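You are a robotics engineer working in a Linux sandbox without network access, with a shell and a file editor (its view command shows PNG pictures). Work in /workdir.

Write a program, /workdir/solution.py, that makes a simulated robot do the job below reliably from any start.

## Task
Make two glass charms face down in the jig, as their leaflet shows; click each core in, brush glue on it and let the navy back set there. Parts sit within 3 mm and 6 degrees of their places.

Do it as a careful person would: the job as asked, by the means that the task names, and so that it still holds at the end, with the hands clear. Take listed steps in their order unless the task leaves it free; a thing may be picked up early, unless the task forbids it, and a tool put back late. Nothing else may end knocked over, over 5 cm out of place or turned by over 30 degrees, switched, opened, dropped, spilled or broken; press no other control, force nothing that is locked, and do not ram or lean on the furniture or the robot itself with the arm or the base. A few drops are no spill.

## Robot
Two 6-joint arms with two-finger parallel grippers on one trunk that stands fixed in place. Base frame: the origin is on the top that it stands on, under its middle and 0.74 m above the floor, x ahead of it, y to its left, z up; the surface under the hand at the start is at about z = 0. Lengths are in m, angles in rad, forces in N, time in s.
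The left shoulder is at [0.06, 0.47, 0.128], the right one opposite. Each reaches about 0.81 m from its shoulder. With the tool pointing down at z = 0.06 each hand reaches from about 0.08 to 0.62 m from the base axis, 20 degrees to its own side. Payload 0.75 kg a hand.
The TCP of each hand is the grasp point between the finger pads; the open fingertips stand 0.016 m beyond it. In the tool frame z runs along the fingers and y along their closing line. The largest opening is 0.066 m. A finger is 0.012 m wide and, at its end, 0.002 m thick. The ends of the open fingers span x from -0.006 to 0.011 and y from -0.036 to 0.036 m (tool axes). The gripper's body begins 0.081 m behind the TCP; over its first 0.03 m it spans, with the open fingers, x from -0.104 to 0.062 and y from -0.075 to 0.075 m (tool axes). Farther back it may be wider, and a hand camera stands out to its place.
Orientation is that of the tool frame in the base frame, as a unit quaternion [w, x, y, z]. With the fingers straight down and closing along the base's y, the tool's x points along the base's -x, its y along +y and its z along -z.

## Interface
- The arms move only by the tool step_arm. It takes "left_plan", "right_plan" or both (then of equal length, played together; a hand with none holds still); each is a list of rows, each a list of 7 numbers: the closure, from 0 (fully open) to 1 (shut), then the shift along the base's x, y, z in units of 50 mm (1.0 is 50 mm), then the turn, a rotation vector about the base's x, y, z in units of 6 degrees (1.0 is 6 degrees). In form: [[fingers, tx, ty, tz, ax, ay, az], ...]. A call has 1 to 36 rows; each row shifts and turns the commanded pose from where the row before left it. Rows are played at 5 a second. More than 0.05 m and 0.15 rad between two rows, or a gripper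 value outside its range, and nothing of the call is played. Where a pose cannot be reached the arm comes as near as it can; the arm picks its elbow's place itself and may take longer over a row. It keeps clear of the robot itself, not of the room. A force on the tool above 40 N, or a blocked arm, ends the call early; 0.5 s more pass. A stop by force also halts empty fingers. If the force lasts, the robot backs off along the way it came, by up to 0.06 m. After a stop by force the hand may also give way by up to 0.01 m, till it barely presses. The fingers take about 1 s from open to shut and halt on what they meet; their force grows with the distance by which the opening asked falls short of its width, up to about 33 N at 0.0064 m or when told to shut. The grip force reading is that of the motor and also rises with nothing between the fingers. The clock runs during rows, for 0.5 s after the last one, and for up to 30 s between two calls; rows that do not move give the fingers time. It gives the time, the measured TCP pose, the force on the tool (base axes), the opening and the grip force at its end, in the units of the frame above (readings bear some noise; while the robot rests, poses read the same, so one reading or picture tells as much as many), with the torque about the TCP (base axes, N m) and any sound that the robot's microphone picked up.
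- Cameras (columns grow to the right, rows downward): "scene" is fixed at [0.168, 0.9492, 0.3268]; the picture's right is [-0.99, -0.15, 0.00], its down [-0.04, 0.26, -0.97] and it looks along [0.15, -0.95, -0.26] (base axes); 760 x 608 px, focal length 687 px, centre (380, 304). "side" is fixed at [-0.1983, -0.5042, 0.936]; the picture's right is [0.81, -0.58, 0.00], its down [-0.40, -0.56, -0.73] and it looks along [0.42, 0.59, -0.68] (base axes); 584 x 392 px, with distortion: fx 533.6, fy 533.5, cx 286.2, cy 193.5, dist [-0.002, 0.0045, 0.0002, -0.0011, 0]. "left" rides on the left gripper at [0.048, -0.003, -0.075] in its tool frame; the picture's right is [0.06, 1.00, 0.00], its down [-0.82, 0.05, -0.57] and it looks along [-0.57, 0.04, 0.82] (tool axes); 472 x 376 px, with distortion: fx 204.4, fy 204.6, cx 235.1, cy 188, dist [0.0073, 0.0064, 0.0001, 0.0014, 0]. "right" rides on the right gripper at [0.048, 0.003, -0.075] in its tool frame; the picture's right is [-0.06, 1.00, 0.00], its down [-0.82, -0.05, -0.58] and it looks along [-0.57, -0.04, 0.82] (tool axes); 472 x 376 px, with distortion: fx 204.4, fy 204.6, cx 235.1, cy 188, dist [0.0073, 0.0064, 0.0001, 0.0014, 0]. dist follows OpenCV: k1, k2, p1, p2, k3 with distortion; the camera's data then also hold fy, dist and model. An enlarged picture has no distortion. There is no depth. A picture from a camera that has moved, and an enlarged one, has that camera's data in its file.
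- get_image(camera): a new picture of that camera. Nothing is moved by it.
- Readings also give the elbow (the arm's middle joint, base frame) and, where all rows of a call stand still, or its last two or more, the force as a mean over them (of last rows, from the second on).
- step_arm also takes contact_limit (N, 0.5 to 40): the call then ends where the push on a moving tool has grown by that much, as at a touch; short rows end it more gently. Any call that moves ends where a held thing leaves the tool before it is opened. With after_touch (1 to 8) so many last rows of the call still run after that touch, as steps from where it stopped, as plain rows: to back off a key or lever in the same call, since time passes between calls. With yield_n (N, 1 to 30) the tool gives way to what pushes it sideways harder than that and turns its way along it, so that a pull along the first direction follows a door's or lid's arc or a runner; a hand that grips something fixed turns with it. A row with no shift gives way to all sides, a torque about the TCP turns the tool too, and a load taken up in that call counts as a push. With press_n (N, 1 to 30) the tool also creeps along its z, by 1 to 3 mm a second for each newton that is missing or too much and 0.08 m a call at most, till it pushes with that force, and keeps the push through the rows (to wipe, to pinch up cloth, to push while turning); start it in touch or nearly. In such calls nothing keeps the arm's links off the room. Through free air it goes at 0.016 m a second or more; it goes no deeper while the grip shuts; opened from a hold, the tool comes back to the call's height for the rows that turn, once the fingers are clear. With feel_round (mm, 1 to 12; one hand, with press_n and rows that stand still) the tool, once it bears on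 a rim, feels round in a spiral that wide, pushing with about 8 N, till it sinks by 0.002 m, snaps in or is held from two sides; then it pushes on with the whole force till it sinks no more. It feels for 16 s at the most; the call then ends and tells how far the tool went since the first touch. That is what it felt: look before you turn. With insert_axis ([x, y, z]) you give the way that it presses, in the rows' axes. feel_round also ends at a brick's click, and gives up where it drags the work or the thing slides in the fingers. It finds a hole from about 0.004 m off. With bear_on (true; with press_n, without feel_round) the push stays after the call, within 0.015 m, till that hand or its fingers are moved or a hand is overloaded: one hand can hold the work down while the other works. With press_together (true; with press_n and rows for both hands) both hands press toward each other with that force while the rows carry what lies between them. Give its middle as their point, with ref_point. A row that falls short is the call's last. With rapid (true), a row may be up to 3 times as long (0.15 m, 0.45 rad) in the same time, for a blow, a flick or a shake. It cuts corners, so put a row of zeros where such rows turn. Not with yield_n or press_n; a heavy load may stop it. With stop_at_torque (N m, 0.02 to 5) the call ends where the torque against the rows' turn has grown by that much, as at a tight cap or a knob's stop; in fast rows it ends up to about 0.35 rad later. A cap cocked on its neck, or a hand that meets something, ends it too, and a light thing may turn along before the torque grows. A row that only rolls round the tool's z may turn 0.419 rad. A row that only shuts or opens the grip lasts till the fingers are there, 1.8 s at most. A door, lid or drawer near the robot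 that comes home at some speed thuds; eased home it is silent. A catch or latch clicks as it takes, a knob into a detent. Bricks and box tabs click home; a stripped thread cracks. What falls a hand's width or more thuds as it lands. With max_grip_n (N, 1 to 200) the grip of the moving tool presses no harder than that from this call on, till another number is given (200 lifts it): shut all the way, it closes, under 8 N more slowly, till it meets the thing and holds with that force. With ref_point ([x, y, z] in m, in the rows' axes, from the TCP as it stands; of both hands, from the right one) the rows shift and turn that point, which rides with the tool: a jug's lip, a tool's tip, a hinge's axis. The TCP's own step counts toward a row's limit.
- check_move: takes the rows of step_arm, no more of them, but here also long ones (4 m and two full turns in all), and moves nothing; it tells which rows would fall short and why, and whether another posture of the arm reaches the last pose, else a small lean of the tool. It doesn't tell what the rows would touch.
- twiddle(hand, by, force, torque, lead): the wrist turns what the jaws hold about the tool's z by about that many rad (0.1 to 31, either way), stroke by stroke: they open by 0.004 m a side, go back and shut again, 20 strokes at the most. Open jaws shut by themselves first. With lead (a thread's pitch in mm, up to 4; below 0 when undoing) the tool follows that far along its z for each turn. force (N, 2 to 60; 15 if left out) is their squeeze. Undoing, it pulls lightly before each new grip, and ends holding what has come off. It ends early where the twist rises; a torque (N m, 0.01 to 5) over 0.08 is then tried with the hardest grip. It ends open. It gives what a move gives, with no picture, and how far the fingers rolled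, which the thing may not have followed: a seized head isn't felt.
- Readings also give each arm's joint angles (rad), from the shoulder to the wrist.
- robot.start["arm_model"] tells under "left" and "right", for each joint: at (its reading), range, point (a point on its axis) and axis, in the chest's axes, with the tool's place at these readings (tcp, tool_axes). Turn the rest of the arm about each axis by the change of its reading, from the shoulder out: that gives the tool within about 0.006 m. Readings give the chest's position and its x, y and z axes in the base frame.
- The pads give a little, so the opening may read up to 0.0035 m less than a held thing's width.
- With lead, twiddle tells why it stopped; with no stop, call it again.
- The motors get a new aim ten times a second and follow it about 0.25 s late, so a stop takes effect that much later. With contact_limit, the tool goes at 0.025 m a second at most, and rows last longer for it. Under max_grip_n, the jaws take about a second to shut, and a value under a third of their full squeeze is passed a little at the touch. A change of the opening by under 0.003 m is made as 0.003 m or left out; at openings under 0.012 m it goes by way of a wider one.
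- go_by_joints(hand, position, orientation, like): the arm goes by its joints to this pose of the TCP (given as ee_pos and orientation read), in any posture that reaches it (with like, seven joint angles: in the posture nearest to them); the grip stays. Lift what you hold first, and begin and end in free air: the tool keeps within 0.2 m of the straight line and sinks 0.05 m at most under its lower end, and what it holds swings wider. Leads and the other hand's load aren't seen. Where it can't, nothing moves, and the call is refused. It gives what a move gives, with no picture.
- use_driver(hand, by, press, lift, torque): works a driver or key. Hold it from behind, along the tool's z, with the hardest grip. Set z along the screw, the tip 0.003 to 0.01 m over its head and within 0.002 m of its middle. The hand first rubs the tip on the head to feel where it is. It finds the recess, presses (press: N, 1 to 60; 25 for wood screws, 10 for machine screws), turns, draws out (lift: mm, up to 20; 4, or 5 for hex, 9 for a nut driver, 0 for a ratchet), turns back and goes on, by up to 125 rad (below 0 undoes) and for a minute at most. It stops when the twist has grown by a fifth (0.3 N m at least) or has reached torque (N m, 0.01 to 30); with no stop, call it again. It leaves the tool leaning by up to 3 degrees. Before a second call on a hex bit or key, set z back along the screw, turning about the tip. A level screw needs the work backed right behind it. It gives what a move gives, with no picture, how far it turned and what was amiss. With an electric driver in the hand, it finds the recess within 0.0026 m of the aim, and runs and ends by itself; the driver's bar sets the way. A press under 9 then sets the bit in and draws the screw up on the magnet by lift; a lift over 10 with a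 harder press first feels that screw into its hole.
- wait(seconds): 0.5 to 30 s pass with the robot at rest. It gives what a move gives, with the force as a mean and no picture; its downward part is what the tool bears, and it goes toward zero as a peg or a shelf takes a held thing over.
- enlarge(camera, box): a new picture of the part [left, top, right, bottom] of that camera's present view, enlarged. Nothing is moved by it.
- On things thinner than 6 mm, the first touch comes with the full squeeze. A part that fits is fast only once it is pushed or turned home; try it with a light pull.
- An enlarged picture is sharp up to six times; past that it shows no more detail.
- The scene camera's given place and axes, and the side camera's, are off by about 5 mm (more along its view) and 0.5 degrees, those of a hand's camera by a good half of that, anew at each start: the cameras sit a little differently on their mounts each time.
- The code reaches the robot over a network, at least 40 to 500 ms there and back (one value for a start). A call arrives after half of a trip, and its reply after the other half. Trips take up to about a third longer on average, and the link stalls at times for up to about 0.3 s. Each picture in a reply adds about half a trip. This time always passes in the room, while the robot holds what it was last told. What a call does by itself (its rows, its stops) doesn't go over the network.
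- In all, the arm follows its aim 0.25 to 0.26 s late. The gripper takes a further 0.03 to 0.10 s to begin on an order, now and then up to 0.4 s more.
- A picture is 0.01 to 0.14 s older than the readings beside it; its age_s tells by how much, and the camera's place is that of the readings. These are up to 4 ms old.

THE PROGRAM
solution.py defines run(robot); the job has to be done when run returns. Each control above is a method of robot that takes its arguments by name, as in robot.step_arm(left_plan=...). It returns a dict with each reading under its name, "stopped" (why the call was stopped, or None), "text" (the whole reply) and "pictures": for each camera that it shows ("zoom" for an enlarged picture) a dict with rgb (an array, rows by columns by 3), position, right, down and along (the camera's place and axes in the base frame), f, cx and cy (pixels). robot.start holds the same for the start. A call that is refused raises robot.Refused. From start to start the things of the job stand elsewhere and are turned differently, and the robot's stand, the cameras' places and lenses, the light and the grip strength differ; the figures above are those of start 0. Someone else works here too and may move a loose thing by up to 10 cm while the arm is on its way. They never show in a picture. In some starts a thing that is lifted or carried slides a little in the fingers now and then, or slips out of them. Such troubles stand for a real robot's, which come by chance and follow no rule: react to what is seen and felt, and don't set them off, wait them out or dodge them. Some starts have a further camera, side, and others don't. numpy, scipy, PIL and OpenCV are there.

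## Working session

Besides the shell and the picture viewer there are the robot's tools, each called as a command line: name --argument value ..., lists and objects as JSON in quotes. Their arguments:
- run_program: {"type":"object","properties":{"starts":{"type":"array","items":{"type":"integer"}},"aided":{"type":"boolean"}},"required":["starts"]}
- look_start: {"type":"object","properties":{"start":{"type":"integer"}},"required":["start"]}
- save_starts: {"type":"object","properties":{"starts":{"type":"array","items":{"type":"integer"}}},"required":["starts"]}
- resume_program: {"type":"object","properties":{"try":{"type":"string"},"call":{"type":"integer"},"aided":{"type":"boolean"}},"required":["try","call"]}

Start 0 reads:
time: 0.0
left_ee_pos: [0.2739, 0.3737, 0.3429]
left_orientation: [-0.003, 0.001, 1.0, 0.002]
left_contact_force: [-0.4, 0.3, -0.5]
left_ft_torque: [-0.07, -0.06, -0.02]
left_finger_gap: 0.0659
left_gripper_force: 0.0
left_joint angles: [0.424, -0.335, 0.0, 1.525, -0.002, 1.96, 0.421]
left_elbow: [0.0211, 0.4868, 0.431]
right_ee_pos: [0.3957, -0.4699, 0.2043]
right_orientation: [-0.006, 0.0, 1.0, -0.001]
right_contact_force: [1.2, 0.5, 0.0]
right_ft_torque: [0.01, -0.01, -0.01]
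right_finger_gap: 0.0659
right_gripper_force: 0.1
right_joint angles: [0.002, -0.066, 0.0, 1.73, -0.002, 1.492, 0.002]
right_elbow: [0.0991, -0.47, 0.431]
chest position: [-0.0001, 0.0, 0.1278]
chest axes: [[1.0, 0.0, 0.0], [0.0, 1.0, 0.0], [0.0, 0.0, 1.0]]
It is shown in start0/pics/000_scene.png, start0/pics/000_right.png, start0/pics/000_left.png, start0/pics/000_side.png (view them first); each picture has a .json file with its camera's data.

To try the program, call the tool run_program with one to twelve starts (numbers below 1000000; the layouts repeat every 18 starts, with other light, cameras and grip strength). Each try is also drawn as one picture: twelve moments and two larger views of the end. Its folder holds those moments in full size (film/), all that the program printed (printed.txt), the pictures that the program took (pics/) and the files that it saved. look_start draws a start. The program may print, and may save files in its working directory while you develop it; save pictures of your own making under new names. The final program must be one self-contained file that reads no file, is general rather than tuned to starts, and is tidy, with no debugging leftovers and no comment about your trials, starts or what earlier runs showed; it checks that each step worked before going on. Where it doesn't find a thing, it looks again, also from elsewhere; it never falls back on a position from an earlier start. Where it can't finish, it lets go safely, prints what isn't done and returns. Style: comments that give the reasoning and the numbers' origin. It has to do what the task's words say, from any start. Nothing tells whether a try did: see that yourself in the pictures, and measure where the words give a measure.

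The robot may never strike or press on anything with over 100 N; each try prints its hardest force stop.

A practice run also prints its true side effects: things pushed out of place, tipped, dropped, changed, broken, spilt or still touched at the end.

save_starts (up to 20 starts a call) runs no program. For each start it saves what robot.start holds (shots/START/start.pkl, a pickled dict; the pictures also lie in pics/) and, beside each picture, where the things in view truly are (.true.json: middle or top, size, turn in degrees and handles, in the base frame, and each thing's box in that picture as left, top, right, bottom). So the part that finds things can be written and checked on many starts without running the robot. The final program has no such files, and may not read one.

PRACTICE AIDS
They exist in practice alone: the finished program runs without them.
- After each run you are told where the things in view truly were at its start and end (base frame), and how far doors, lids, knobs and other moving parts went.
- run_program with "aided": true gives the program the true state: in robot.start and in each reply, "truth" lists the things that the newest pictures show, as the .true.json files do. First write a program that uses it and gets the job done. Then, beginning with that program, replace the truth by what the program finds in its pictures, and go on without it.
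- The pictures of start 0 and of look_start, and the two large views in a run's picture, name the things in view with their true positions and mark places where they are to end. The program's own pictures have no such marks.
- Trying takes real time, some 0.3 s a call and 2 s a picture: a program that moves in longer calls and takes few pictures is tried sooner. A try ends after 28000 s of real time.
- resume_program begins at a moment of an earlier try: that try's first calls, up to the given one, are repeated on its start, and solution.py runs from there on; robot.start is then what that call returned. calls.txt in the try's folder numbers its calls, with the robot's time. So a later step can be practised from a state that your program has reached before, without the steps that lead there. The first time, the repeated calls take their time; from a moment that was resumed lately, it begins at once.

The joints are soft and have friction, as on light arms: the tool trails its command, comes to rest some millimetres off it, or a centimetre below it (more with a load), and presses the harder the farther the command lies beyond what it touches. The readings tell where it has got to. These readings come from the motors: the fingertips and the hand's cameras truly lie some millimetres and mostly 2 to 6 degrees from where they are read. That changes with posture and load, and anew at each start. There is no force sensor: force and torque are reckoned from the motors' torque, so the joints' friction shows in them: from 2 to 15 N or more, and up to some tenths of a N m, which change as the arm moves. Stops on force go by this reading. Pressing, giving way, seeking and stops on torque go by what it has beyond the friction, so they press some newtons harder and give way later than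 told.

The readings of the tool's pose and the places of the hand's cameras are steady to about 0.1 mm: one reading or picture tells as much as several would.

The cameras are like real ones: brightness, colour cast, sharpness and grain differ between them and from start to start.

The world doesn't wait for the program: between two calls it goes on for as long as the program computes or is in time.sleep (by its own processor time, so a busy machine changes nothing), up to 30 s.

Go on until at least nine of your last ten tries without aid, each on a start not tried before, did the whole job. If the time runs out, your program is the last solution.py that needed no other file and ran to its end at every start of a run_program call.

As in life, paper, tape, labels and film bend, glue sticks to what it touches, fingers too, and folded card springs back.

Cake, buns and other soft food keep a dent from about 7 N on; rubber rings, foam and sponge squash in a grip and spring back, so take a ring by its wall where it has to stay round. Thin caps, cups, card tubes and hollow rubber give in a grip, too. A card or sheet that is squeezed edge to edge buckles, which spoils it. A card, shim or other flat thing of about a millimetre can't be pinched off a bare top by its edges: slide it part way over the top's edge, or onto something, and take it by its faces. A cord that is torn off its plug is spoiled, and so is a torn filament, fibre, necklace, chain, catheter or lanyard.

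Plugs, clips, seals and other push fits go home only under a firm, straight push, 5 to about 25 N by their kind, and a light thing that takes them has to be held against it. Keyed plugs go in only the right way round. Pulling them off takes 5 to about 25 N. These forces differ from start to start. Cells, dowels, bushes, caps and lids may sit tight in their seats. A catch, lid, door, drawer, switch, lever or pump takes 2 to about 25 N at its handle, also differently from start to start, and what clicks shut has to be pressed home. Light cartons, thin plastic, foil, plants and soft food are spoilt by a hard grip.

```bash
cd /workdir; ls -laR . | head -60; cat start0/pics/*.json; nproc; free -g; python3 -V
```

```text
.:
total 16
drwxr-xr-x  4 agent agent 4096 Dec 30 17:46 .
drwxr-xr-x 22 root  root  4096 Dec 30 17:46 ..
drwxr-xr-x  2 agent agent 4096 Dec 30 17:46 pics
drwxr-xr-x  3 agent agent 4096 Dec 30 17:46 start0

./pics:
total 8
drwxr-xr-x 2 agent agent 4096 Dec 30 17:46 .
drwxr-xr-x 4 agent agent 4096 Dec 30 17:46 ..

./start0:
total 12
drwxr-xr-x 3 agent agent 4096 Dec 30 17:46 .
drwxr-xr-x 4 agent agent 4096 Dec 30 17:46 ..
drwxr-xr-x 2 agent agent 4096 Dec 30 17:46 pics

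./start0/pics:
total 1616
drwxr-xr-x 2 agent agent   4096 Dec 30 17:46 .
drwxr-xr-x 3 agent agent   4096 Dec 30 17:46 ..
-rw-r--r-- 1 agent agent    273 Jan  1  1970 000_left.json
-rw-r--r-- 1 agent agent 291799 Jan  1  1970 000_left.png
-rw-r--r-- 1 agent agent    277 Jan  1  1970 000_right.json
-rw-r--r-- 1 agent agent 302232 Jan  1  1970 000_right.png
-rw-r--r-- 1 agent agent    197 Jan  1  1970 000_scene.json
-rw-r--r-- 1 agent agent 624093 Jan  1  1970 000_scene.png
-rw-r--r-- 1 agent agent    276 Jan  1  1970 000_side.json
-rw-r--r-- 1 agent agent 405128 Jan  1  1970 000_side.png
{"position": [0.2266, 0.3707, 0.4192], "right": [-0.059, 0.9983, 0.0034], "down": [0.8202, 0.0466, 0.5702], "along": [0.569, 0.0365, -0.8214], "f": 204.4, "cx": 235.1, "cy": 188.0, "fy": 204.6, "dist": [0.0073, 0.0064, 0.0001, 0.0014, 0], "model": "radial", "age_s": 0.032}{"position": [0.3484, -0.4666, 0.2795], "right": [0.0596, 0.9982, -0.0042], "down": [0.8237, -0.0468, 0.5651], "along": [0.5639, -0.0371, -0.825], "f": 204.4, "cx": 235.1, "cy": 188.0, "fy": 204.6, "dist": [0.0073, 0.0064, 0.0001, 0.0014, 0], "model": "radial", "age_s": 0.044}{"position": [0.168, 0.9492, 0.3268], "right": [-0.9879, -0.155, 0.0], "down": [-0.0406, 0.2586, -0.9651], "along": [0.1496, -0.9535, -0.2617], "f": 686.9, "cx": 380.0, "cy": 304.0, "age_s": 0.116}{"position": [-0.1983, -0.5042, 0.936], "right": [0.8136, -0.5814, 0.0], "down": [-0.3976, -0.5564, -0.7296], "along": [0.4242, 0.5936, -0.6839], "f": 533.6, "cx": 286.2, "cy": 193.5, "fy": 533.5, "dist": [-0.002, 0.0045, 0.0002, -0.0011, 0], "model": "radial", "age_s": 0.07}2
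               total        used        free      shared  buff/cache   available
Mem:               3           0           3           0           0           3
Swap:              0           0           0
Python 3.13.15
```

View /workdir/start0/pics/000_scene.png

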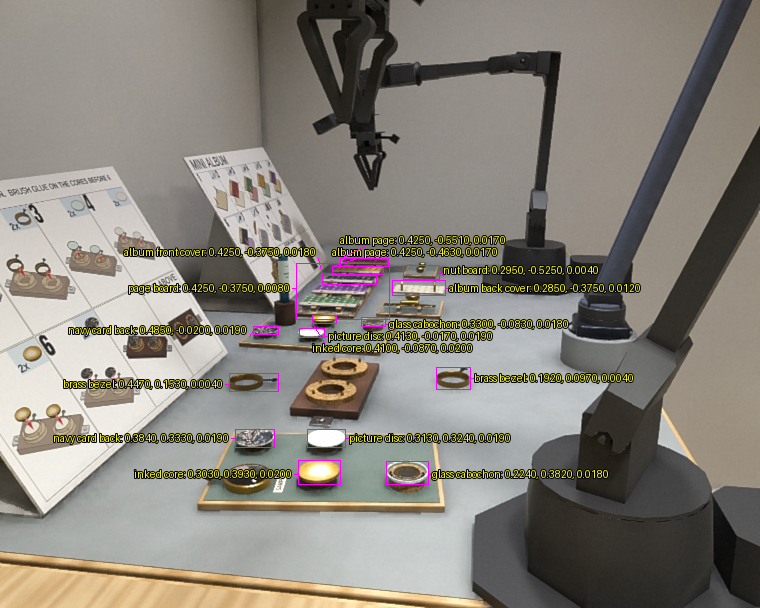

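View /workdir/start0/pics/000_right.png

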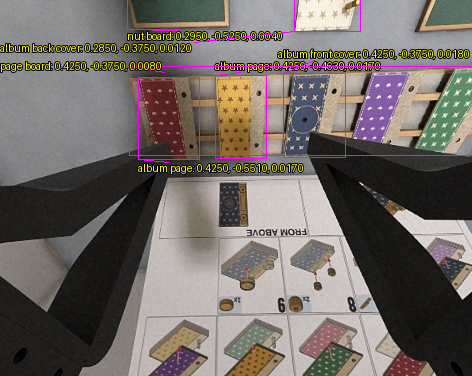

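View /workdir/start0/pics/000_left.png

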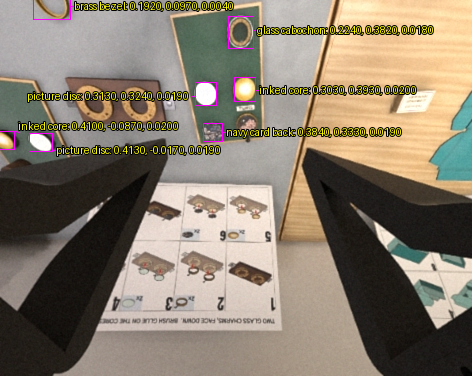

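View /workdir/start0/pics/000_side.png

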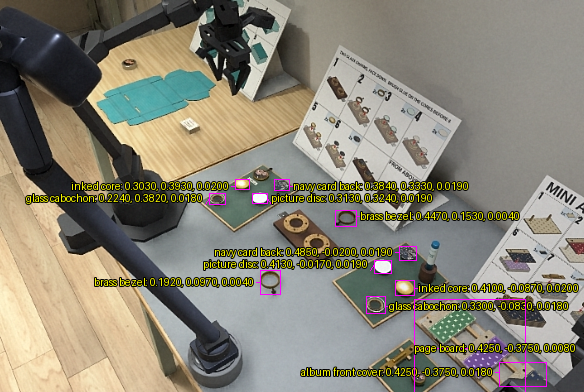

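save_starts --starts '[0,1,2,3,4,5,6,7,8,9,10,11,12,13,14,15,16,17]'

```text
shots/0: start.pkl, pics/000_scene.true.json, pics/000_right.true.json, pics/000_left.true.json, pics/000_side.true.json
shots/1: start.pkl, pics/000_scene.true.json, pics/000_right.true.json, pics/000_left.true.json, pics/000_side.true.json
shots/2: start.pkl, pics/000_scene.true.json, pics/000_right.true.json, pics/000_left.true.json, pics/000_side.true.json
shots/3: start.pkl, pics/000_scene.true.json, pics/000_right.true.json, pics/000_left.true.json, pics/000_side.true.json
shots/4: start.pkl, pics/000_scene.true.json, pics/000_right.true.json, pics/000_left.true.json, pics/000_side.true.json
shots/5: start.pkl, pics/000_scene.true.json, pics/000_right.true.json, pics/000_left.true.json, pics/000_side.true.json
shots/6: start.pkl, pics/000_scene.true.json, pics/000_right.true.json, pics/000_left.true.json, pics/000_side.true.json
shots/7: start.pkl, pics/000_scene.true.json, pics/000_right.true.json, pics/000_left.true.json, pics/000_side.true.json
shots/8: start.pkl, pics/000_scene.true.json, pics/000_right.true.json, pics/000_left.true.json, pics/000_side.true.json
shots/9: start.pkl, pics/000_scene.true.json, pics/000_right.true.json, pics/000_left.true.json, pics/000_side.true.json
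shots/10: start.pkl, pics/000_scene.true.json, pics/000_right.true.json, pics/000_left.true.json, pics/000_side.true.json
shots/11: start.pkl, pics/000_scene.true.json, pics/000_right.true.json, pics/000_left.true.json, pics/000_side.true.json
shots/12: start.pkl, pics/000_scene.true.json, pics/000_right.true.json, pics/000_left.true.json, pics/000_side.true.json
shots/13: start.pkl, pics/000_scene.true.json, pics/000_right.true.json, pics/000_left.true.json, pics/000_side.true.json
shots/14: start.pkl, pics/000_scene.true.json, pics/000_right.true.json, pics/000_left.true.json, pics/000_side.true.json
shots/15: start.pkl, pics/000_scene.true.json, pics/000_right.true.json, pics/000_left.true.json, pics/000_side.true.json
shots/16: start.pkl, pics/000_scene.true.json, pics/000_right.true.json, pics/000_left.true.json, pics/000_side.true.json
shots/17: start.pkl, pics/000_scene.true.json, pics/000_right.true.json, pics/000_left.true.json, pics/000_side.true.json
```

look_start --start 1

```text
time: 0.0
left_ee_pos: [0.3161, 0.3174, 0.2405]
left_orientation: [-0.003, 0.0, 1.0, 0.003]
left_contact_force: [-0.3, -0.7, -0.2]
left_ft_torque: [0.03, 0.02, -0.05]
left_finger_gap: 0.0659
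left_gripper_force: 0.0
left_joint angles: [0.538, -0.197, 0.0, 1.747, -0.002, 1.6, 0.538]
left_elbow: [0.06, 0.47, 0.434]
right_ee_pos: [0.3961, -0.4697, 0.2046]
right_orientation: [-0.005, 0.001, 1.0, -0.001]
right_contact_force: [0.0, 0.3, -0.8]
right_ft_torque: [-0.03, 0.02, 0.0]
right_finger_gap: 0.0659
right_gripper_force: 0.0
right_joint angles: [0.002, -0.068, 0.0, 1.728, -0.002, 1.491, 0.002]
right_elbow: [0.0989, -0.4701, 0.4309]
chest position: [0.0, -0.0, 0.1279]
chest axes: [[1.0, 0.0, 0.0], [0.0, 1.0, 0.0], [0.0, 0.0, 1.0]]
pictures: runs/002_start1/pics/000_scene.png, runs/002_start1/pics/000_right.png, runs/002_start1/pics/000_left.png, runs/002_start1/pics/000_side.png
```

```bash
cd /workdir; ls shots/0 shots/0/pics; cat shots/0/pics/*.true.json; python3 -c "
import pickle
d=pickle.load(open('shots/0/start.pkl','rb'))
for k,v in d.items():
    if k=='pictures':
        for c,p in v.items(): print(c,{a:(b if a!='rgb' else b.shape) for a,b in p.items()})
    else: print(k,repr(v))
"
```

```text
shots/0:
pics
start.pkl

shots/0/pics:
000_left.json
000_left.png
000_left.true.json
000_right.json
000_right.png
000_right.true.json
000_scene.json
000_scene.png
000_scene.true.json
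000_side.json
000_side.png
000_side.true.json
{"time_s": 0.0, "things": [{"name": "brass bezel", "centre": [0.447, 0.153, 0.004], "size": [0.043, 0.062, 0.008], "yaw": 99.0, "tilt": 0, "foot_top_z": [0.0, 0.008]}, {"name": "glass cabochon", "centre": [0.224, 0.382, 0.018], "size": [0.038, 0.038, 0.007], "yaw": -82.0, "tilt": 0, "foot_top_z": [0.014, 0.021], "box": [228, 16, 253, 48]}, {"name": "picture disc", "centre": [0.313, 0.324, 0.019], "size": [0.038, 0.038, 0.001], "yaw": -82.0, "tilt": 0, "foot_top_z": [0.018, 0.019], "box": [195, 82, 216, 105]}, {"name": "navy card back", "centre": [0.384, 0.333, 0.019], "size": [0.038, 0.038, 0.001], "yaw": -82.0, "tilt": 0, "foot_top_z": [0.018, 0.019], "box": [203, 123, 222, 141]}, {"name": "brass bezel", "centre": [0.192, 0.097, 0.004], "size": [0.043, 0.062, 0.008], "yaw": 159.0, "tilt": 0, "foot_top_z": [0.0, 0.008], "box": [33, -4, 70, 19]}, {"name": "glass cabochon", "centre": [0.33, -0.083, 0.018], "size": [0.038, 0.038, 0.007], "yaw": -93.0, "tilt": 0, "foot_top_z": [0.014, 0.021]}, {"name": "picture disc", "centre": [0.413, -0.017, 0.019], "size": [0.038, 0.038, 0.001], "yaw": -93.0, "tilt": 0, "foot_top_z": [0.018, 0.019], "box": [29, 133, 52, 151]}, {"name": "navy card back", "centre": [0.485, -0.02, 0.019], "size": [0.038, 0.038, 0.001], "yaw": -93.0, "tilt": 0, "foot_top_z": [0.018, 0.019]}, {"name": "inked core", "centre": [0.303, 0.393, 0.02], "size": [0.038, 0.038, 0.003], "yaw": -82.0, "tilt": 0, "foot_top_z": [0.018, 0.021], "box": [234, 77, 255, 101]}, {"name": "inked core", "centre": [0.41, -0.087, 0.02], "size": [0.038, 0.038, 0.003], "yaw": -93.0, "tilt": 0, "foot_top_z": [0.018, 0.021], "box": [-3, 131, 14, 149]}, {"name": "album page", "centre": [0.425, -0.463, 0.017], "size": [0.058, 0.1, 0.002], "yaw":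 -90.0, "tilt": 0, "foot_top_z": [0.016, 0.019]}, {"name": "album page", "centre": [0.425, -0.551, 0.017], "size": [0.058, 0.1, 0.002], "yaw": -90.0, "tilt": 0, "foot_top_z": [0.016, 0.019]}, {"name": "album front cover", "centre": [0.425, -0.375, 0.018], "size": [0.058, 0.1, 0.003], "yaw": -90.0, "tilt": 0, "foot_top_z": [0.016, 0.019]}, {"name": "page board", "centre": [0.425, -0.375, 0.008], "size": [0.44, 0.1, 0.016], "yaw": -90.0, "tilt": 0, "foot_top_z": [0.0, 0.016]}, {"name": "nut board", "centre": [0.295, -0.525, 0.004], "size": [0.1, 0.07, 0.008], "yaw": -90.0, "tilt": 0, "foot_top_z": [0.0, 0.008]}, {"name": "album back cover", "centre": [0.285, -0.375, 0.012], "size": [0.058, 0.1, 0.024], "yaw": -90.0, "tilt": 0, "foot_top_z": [0.0, 0.024]}]}{"time_s": 0.0, "things": [{"name": "brass bezel", "centre": [0.447, 0.153, 0.004], "size": [0.043, 0.062, 0.008], "yaw": 99.0, "tilt": 0, "foot_top_z": [0.0, 0.008]}, {"name": "glass cabochon", "centre": [0.224, 0.382, 0.018], "size": [0.038, 0.038, 0.007], "yaw": -82.0, "tilt": 0, "foot_top_z": [0.014, 0.021]}, {"name": "picture disc", "centre": [0.313, 0.324, 0.019], "size": [0.038, 0.038, 0.001], "yaw": -82.0, "tilt": 0, "foot_top_z": [0.018, 0.019]}, {"name": "navy card back", "centre": [0.384, 0.333, 0.019], "size": [0.038, 0.038, 0.001], "yaw": -82.0, "tilt": 0, "foot_top_z": [0.018, 0.019]}, {"name": "brass bezel", "centre": [0.192, 0.097, 0.004], "size": [0.043, 0.062, 0.008], "yaw": 159.0, "tilt": 0, "foot_top_z": [0.0, 0.008]}, {"name": "glass cabochon", "centre": [0.33, -0.083, 0.018], "size": [0.038, 0.038, 0.007], "yaw": -93.0, "tilt": 0, "foot_top_z": [0.014, 0.021]}, {"name": "picture disc", "centre": [0.413, -0.017, 0.019], "size": [0.038, 0.038, 0.001], "yaw": -93.0, "tilt": 0, "foot_top_z": [0.018, 0.019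]}, {"name": "navy card back", "centre": [0.485, -0.02, 0.019], "size": [0.038, 0.038, 0.001], "yaw": -93.0, "tilt": 0, "foot_top_z": [0.018, 0.019]}, {"name": "inked core", "centre": [0.303, 0.393, 0.02], "size": [0.038, 0.038, 0.003], "yaw": -82.0, "tilt": 0, "foot_top_z": [0.018, 0.021]}, {"name": "inked core", "centre": [0.41, -0.087, 0.02], "size": [0.038, 0.038, 0.003], "yaw": -93.0, "tilt": 0, "foot_top_z": [0.018, 0.021]}, {"name": "album page", "centre": [0.425, -0.463, 0.017], "size": [0.058, 0.1, 0.002], "yaw": -90.0, "tilt": 0, "foot_top_z": [0.016, 0.019], "box": [215, 75, 266, 158]}, {"name": "album page", "centre": [0.425, -0.551, 0.017], "size": [0.058, 0.1, 0.002], "yaw": -90.0, "tilt": 0, "foot_top_z": [0.016, 0.019], "box": [138, 77, 199, 159]}, {"name": "album front cover", "centre": [0.425, -0.375, 0.018], "size": [0.058, 0.1, 0.003], "yaw": -90.0, "tilt": 0, "foot_top_z": [0.016, 0.019], "box": [283, 73, 345, 157]}, {"name": "page board", "centre": [0.425, -0.375, 0.008], "size": [0.44, 0.1, 0.016], "yaw": -90.0, "tilt": 0, "foot_top_z": [0.0, 0.016], "box": [129, 66, 477, 155]}, {"name": "nut board", "centre": [0.295, -0.525, 0.004], "size": [0.1, 0.07, 0.008], "yaw": -90.0, "tilt": 0, "foot_top_z": [0.0, 0.008], "box": [127, -1, 229, 29]}, {"name": "album back cover", "centre": [0.285, -0.375, 0.012], "size": [0.058, 0.1, 0.024], "yaw": -90.0, "tilt": 0, "foot_top_z": [0.0, 0.024], "box": [294, -2, 360, 31]}]}{"time_s": 0.0, "things": [{"name": "brass bezel", "centre": [0.447, 0.153, 0.004], "size": [0.043, 0.062, 0.008], "yaw": 99.0, "tilt": 0, "foot_top_z": [0.0, 0.008], "box": [229, 373, 278, 391]}, {"name": "glass cabochon", "centre": [0.224, 0.382, 0.018], "size": [0.038, 0.038, 0.007], "yaw": -82.0, "tilt": 0, "foot_top_z": [0.014, 0.021], "box":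 [386, 461, 428, 484]}, {"name": "picture disc", "centre": [0.313, 0.324, 0.019], "size": [0.038, 0.038, 0.001], "yaw": -82.0, "tilt": 0, "foot_top_z": [0.018, 0.019], "box": [307, 429, 345, 447]}, {"name": "navy card back", "centre": [0.384, 0.333, 0.019], "size": [0.038, 0.038, 0.001], "yaw": -82.0, "tilt": 0, "foot_top_z": [0.018, 0.019], "box": [235, 429, 274, 447]}, {"name": "brass bezel", "centre": [0.192, 0.097, 0.004], "size": [0.043, 0.062, 0.008], "yaw": 159.0, "tilt": 0, "foot_top_z": [0.0, 0.008], "box": [436, 367, 470, 389]}, {"name": "glass cabochon", "centre": [0.33, -0.083, 0.018], "size": [0.038, 0.038, 0.007], "yaw": -93.0, "tilt": 0, "foot_top_z": [0.014, 0.021], "box": [361, 317, 385, 326]}, {"name": "picture disc", "centre": [0.413, -0.017, 0.019], "size": [0.038, 0.038, 0.001], "yaw": -93.0, "tilt": 0, "foot_top_z": [0.018, 0.019], "box": [299, 328, 324, 337]}, {"name": "navy card back", "centre": [0.485, -0.02, 0.019], "size": [0.038, 0.038, 0.001], "yaw": -93.0, "tilt": 0, "foot_top_z": [0.018, 0.019], "box": [253, 326, 278, 334]}, {"name": "inked core", "centre": [0.303, 0.393, 0.02], "size": [0.038, 0.038, 0.003], "yaw": -82.0, "tilt": 0, "foot_top_z": [0.018, 0.021], "box": [298, 460, 340, 484]}, {"name": "inked core", "centre": [0.41, -0.087, 0.02], "size": [0.038, 0.038, 0.003], "yaw": -93.0, "tilt": 0, "foot_top_z": [0.018, 0.021], "box": [312, 315, 336, 323]}, {"name": "album page", "centre": [0.425, -0.463, 0.017], "size": [0.058, 0.1, 0.002], "yaw": -90.0, "tilt": 0, "foot_top_z": [0.016, 0.019], "box": [332, 266, 383, 274]}, {"name": "album page", "centre": [0.425, -0.551, 0.017], "size": [0.058, 0.1, 0.002], "yaw": -90.0, "tilt": 0, "foot_top_z": [0.016, 0.019], "box": [340, 258, 388, 266]}, {"name": "album front cover", "centre": [0.425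, -0.375, 0.018], "size": [0.058, 0.1, 0.003], "yaw": -90.0, "tilt": 0, "foot_top_z": [0.016, 0.019], "box": [322, 275, 376, 284]}, {"name": "page board", "centre": [0.425, -0.375, 0.008], "size": [0.44, 0.1, 0.016], "yaw": -90.0, "tilt": 0, "foot_top_z": [0.0, 0.016], "box": [296, 263, 389, 319]}, {"name": "nut board", "centre": [0.295, -0.525, 0.004], "size": [0.1, 0.07, 0.008], "yaw": -90.0, "tilt": 0, "foot_top_z": [0.0, 0.008], "box": [403, 265, 439, 279]}, {"name": "album back cover", "centre": [0.285, -0.375, 0.012], "size": [0.058, 0.1, 0.024], "yaw": -90.0, "tilt": 0, "foot_top_z": [0.0, 0.024], "box": [392, 280, 445, 295]}]}{"time_s": 0.0, "things": [{"name": "brass bezel", "centre": [0.447, 0.153, 0.004], "size": [0.043, 0.062, 0.008], "yaw": 99.0, "tilt": 0, "foot_top_z": [0.0, 0.008], "box": [335, 210, 356, 226]}, {"name": "glass cabochon", "centre": [0.224, 0.382, 0.018], "size": [0.038, 0.038, 0.007], "yaw": -82.0, "tilt": 0, "foot_top_z": [0.014, 0.021], "box": [209, 193, 225, 204]}, {"name": "picture disc", "centre": [0.313, 0.324, 0.019], "size": [0.038, 0.038, 0.001], "yaw": -82.0, "tilt": 0, "foot_top_z": [0.018, 0.019], "box": [252, 193, 267, 203]}, {"name": "navy card back", "centre": [0.384, 0.333, 0.019], "size": [0.038, 0.038, 0.001], "yaw": -82.0, "tilt": 0, "foot_top_z": [0.018, 0.019], "box": [274, 179, 289, 190]}, {"name": "brass bezel", "centre": [0.192, 0.097, 0.004], "size": [0.043, 0.062, 0.008], "yaw": 159.0, "tilt": 0, "foot_top_z": [0.0, 0.008], "box": [260, 270, 280, 294]}, {"name": "glass cabochon", "centre": [0.33, -0.083, 0.018], "size": [0.038, 0.038, 0.007], "yaw": -93.0, "tilt": 0, "foot_top_z": [0.014, 0.021], "box": [366, 296, 385, 313]}, {"name": "picture disc", "centre": [0.413, -0.017, 0.019], "size": [0.038, 0.038, 0.001],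 "yaw": -93.0, "tilt": 0, "foot_top_z": [0.018, 0.019], "box": [374, 260, 391, 273]}, {"name": "navy card back", "centre": [0.485, -0.02, 0.019], "size": [0.038, 0.038, 0.001], "yaw": -93.0, "tilt": 0, "foot_top_z": [0.018, 0.019], "box": [399, 246, 416, 260]}, {"name": "inked core", "centre": [0.303, 0.393, 0.02], "size": [0.038, 0.038, 0.003], "yaw": -82.0, "tilt": 0, "foot_top_z": [0.018, 0.021], "box": [235, 179, 249, 189]}, {"name": "inked core", "centre": [0.41, -0.087, 0.02], "size": [0.038, 0.038, 0.003], "yaw": -93.0, "tilt": 0, "foot_top_z": [0.018, 0.021], "box": [395, 280, 414, 295]}, {"name": "album page", "centre": [0.425, -0.463, 0.017], "size": [0.058, 0.1, 0.002], "yaw": -90.0, "tilt": 0, "foot_top_z": [0.016, 0.019]}, {"name": "album page", "centre": [0.425, -0.551, 0.017], "size": [0.058, 0.1, 0.002], "yaw": -90.0, "tilt": 0, "foot_top_z": [0.016, 0.019]}, {"name": "album front cover", "centre": [0.425, -0.375, 0.018], "size": [0.058, 0.1, 0.003], "yaw": -90.0, "tilt": 0, "foot_top_z": [0.016, 0.019], "box": [499, 362, 546, 386]}, {"name": "page board", "centre": [0.425, -0.375, 0.008], "size": [0.44, 0.1, 0.016], "yaw": -90.0, "tilt": 0, "foot_top_z": [0.0, 0.016], "box": [414, 299, 525, 395]}, {"name": "nut board", "centre": [0.295, -0.525, 0.004], "size": [0.1, 0.07, 0.008], "yaw": -90.0, "tilt": 0, "foot_top_z": [0.0, 0.008]}, {"name": "album back cover", "centre": [0.285, -0.375, 0.012], "size": [0.058, 0.1, 0.024], "yaw": -90.0, "tilt": 0, "foot_top_z": [0.0, 0.024]}]}stopped None
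text 'time: 0.0\nleft_ee_pos: [0.2739, 0.3737, 0.3429]\nleft_orientation: [-0.003, 0.001, 1.0, 0.002]\nleft_contact_force: [-0.4, 0.3, -0.5]\nleft_ft_torque: [-0.07, -0.06, -0.02]\nleft_finger_gap: 0.0659\nleft_gripper_force: 0.0\nleft_joint angles: [0.424, -0.335, 0.0, 1.525, -0.002, 1.96, 0.421]\nleft_elbow: [0.0211, 0.4868, 0.431]\nright_ee_pos: [0.3957, -0.4699, 0.2043]\nright_orientation: [-0.006, 0.0, 1.0, -0.001]\nright_contact_force: [1.2, 0.5, 0.0]\nright_ft_torque: [0.01, -0.01, -0.01]\nright_finger_gap: 0.0659\nright_gripper_force: 0.1\nright_joint angles: [0.002, -0.066, 0.0, 1.73, -0.002, 1.492, 0.002]\nright_elbow: [0.0991, -0.47, 0.431]\nchest position: [-0.0001, 0.0, 0.1278]\nchest axes: [[1.0, 0.0, 0.0], [0.0, 1.0, 0.0], [0.0, 0.0, 1.0]]'
time 0.0
left_ee_pos [0.2739, 0.3737, 0.3429]
left_orientation [-0.003, 0.001, 1.0, 0.002]
left_contact_force [-0.4, 0.3, -0.5]
left_ft_torque [-0.07, -0.06, -0.02]
left_finger_gap 0.0659
left_gripper_force 0.0
left_joint angles [0.424, -0.335, 0.0, 1.525, -0.002, 1.96, 0.421]
left_elbow [0.0211, 0.4868, 0.431]
right_ee_pos [0.3957, -0.4699, 0.2043]
right_orientation [-0.006, 0.0, 1.0, -0.001]
right_contact_force [1.2, 0.5, 0.0]
right_ft_torque [0.01, -0.01, -0.01]
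right_finger_gap 0.0659
right_gripper_force 0.1
right_joint angles [0.002, -0.066, 0.0, 1.73, -0.002, 1.492, 0.002]
right_elbow [0.0991, -0.47, 0.431]
chest position [-0.0001, 0.0, 0.1278]
chest axes [[1.0, 0.0, 0.0], [0.0, 1.0, 0.0], [0.0, 0.0, 1.0]]
scene {'position': array([0.168 , 0.9492, 0.3268]), 'right': array([-0.9879, -0.155 ,  0.    ]), 'down': array([-0.0406,  0.2586, -0.9651]), 'along': array([ 0.1496, -0.9535, -0.2617]), 'f': 686.9, 'cx': 380.0, 'cy': 304.0, 'age_s': 0.116, 'rgb': (608, 760, 3)}
right {'position': array([ 0.3484, -0.4666,  0.2795]), 'right': array([ 0.0596,  0.9982, -0.0042]), 'down': array([ 0.8237, -0.0468,  0.5651]), 'along': array([ 0.5639, -0.0371, -0.825 ]), 'f': 204.4, 'cx': 235.1, 'cy': 188.0, 'fy': 204.6, 'dist': array([0.0073, 0.0064, 0.0001, 0.0014, 0.    ]), 'model': 'radial', 'age_s': 0.044, 'rgb': (376, 472, 3)}
left {'position': array([0.2266, 0.3707, 0.4192]), 'right': array([-0.059 ,  0.9983,  0.0034]), 'down': array([0.8202, 0.0466, 0.5702]), 'along': array([ 0.569 ,  0.0365, -0.8214]), 'f': 204.4, 'cx': 235.1, 'cy': 188.0, 'fy': 204.6, 'dist': array([0.0073, 0.0064, 0.0001, 0.0014, 0.    ]), 'model': 'radial', 'age_s': 0.032, 'rgb': (376, 472, 3)}
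side {'position': array([-0.1983, -0.5042,  0.936 ]), 'right': array([ 0.8136, -0.5814,  0.    ]), 'down': array([-0.3976, -0.5564, -0.7296]), 'along': array([ 0.4242,  0.5936, -0.6839]), 'f': 533.6, 'cx': 286.2, 'cy': 193.5, 'fy': 533.5, 'dist': array([-0.002 ,  0.0045,  0.0002, -0.0011,  0.    ]), 'model': 'radial', 'age_s': 0.07, 'rgb': (392, 584, 3)}
arm_model {'left': {'at': [0.42342, -0.3351, 0.0, 1.52455, -0.0014, 1.95966, 0.42097], 'range': [[-3.05433, 3.05433], [-1.81514, 1.22173], [0.0, 0.0], [0.03491, 3.10669], [-3.05433, 3.05433], [-1.8326, 2.19911], [-3.05433, 3.05433]], 'point': [[0.06, 0.47, -0.048], [0.06, 0.47, 0.0], [0.06, 0.47, 0.0], [0.0213, 0.4874, 0.3029], [0.1905, 0.4112, 0.3774], [0.2752, 0.373, 0.4146], [0.2745, 0.3734, 0.3099]], 'axis': [[0.0, 0.0, -1.0], [0.4109, 0.9117, 0.0], [0.0, 0.0, 0.0], [0.4109, 0.9117, 0.0], [-0.8462, 0.3814, -0.3722], [0.4105, 0.9119, 0.0012], [0.0062, -0.0042, 1.0]], 'slides': [False, False, False, False, False, False, False], 'tcp': [0.274, 0.3738, 0.2149], 'tool_axes': [[-1.0, 0.0013, 0.0054], [0.0013, 1.0, 0.0042], [-0.0054, 0.0042, -1.0]]}, 'right': {'at': [0.00192, -0.06667, 0.0, 1.72892, -0.00244, 1.49208, 0.00157], 'range': [[-3.05433, 3.05433], [-1.81514, 1.22173], [0.0, 0.0], [0.03491, 3.10669], [-3.05433, 3.05433], [-1.8326, 2.19911], [-3.05433, 3.05433]], 'point': [[0.06, -0.47, -0.048], [0.06, -0.47, 0.0], [0.06, -0.47, 0.0], [0.0994, -0.4699, 0.3033], [0.2986, -0.4695, 0.2851], [0.3982, -0.4694, 0.2759], [0.3968, -0.4696, 0.1712]], 'axis': [[0.0, 0.0, 1.0], [-0.0019, 1.0, 0.0], [0.0, 0.0, 0.0], [-0.0019, 1.0, 0.0], [0.9958, 0.0019, -0.0914], [-0.0021, 1.0, -0.0024], [-0.0128, -0.0024, -0.9999]], 'slides': [False, False, False, False, False, False, False], 'tcp': [0.3957, -0.4698, 0.0762], 'tool_axes': [[-0.9999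, 0.0002, 0.012], [0.0002, 1.0, -0.0024], [-0.012, -0.0024, -0.9999]]}}
```

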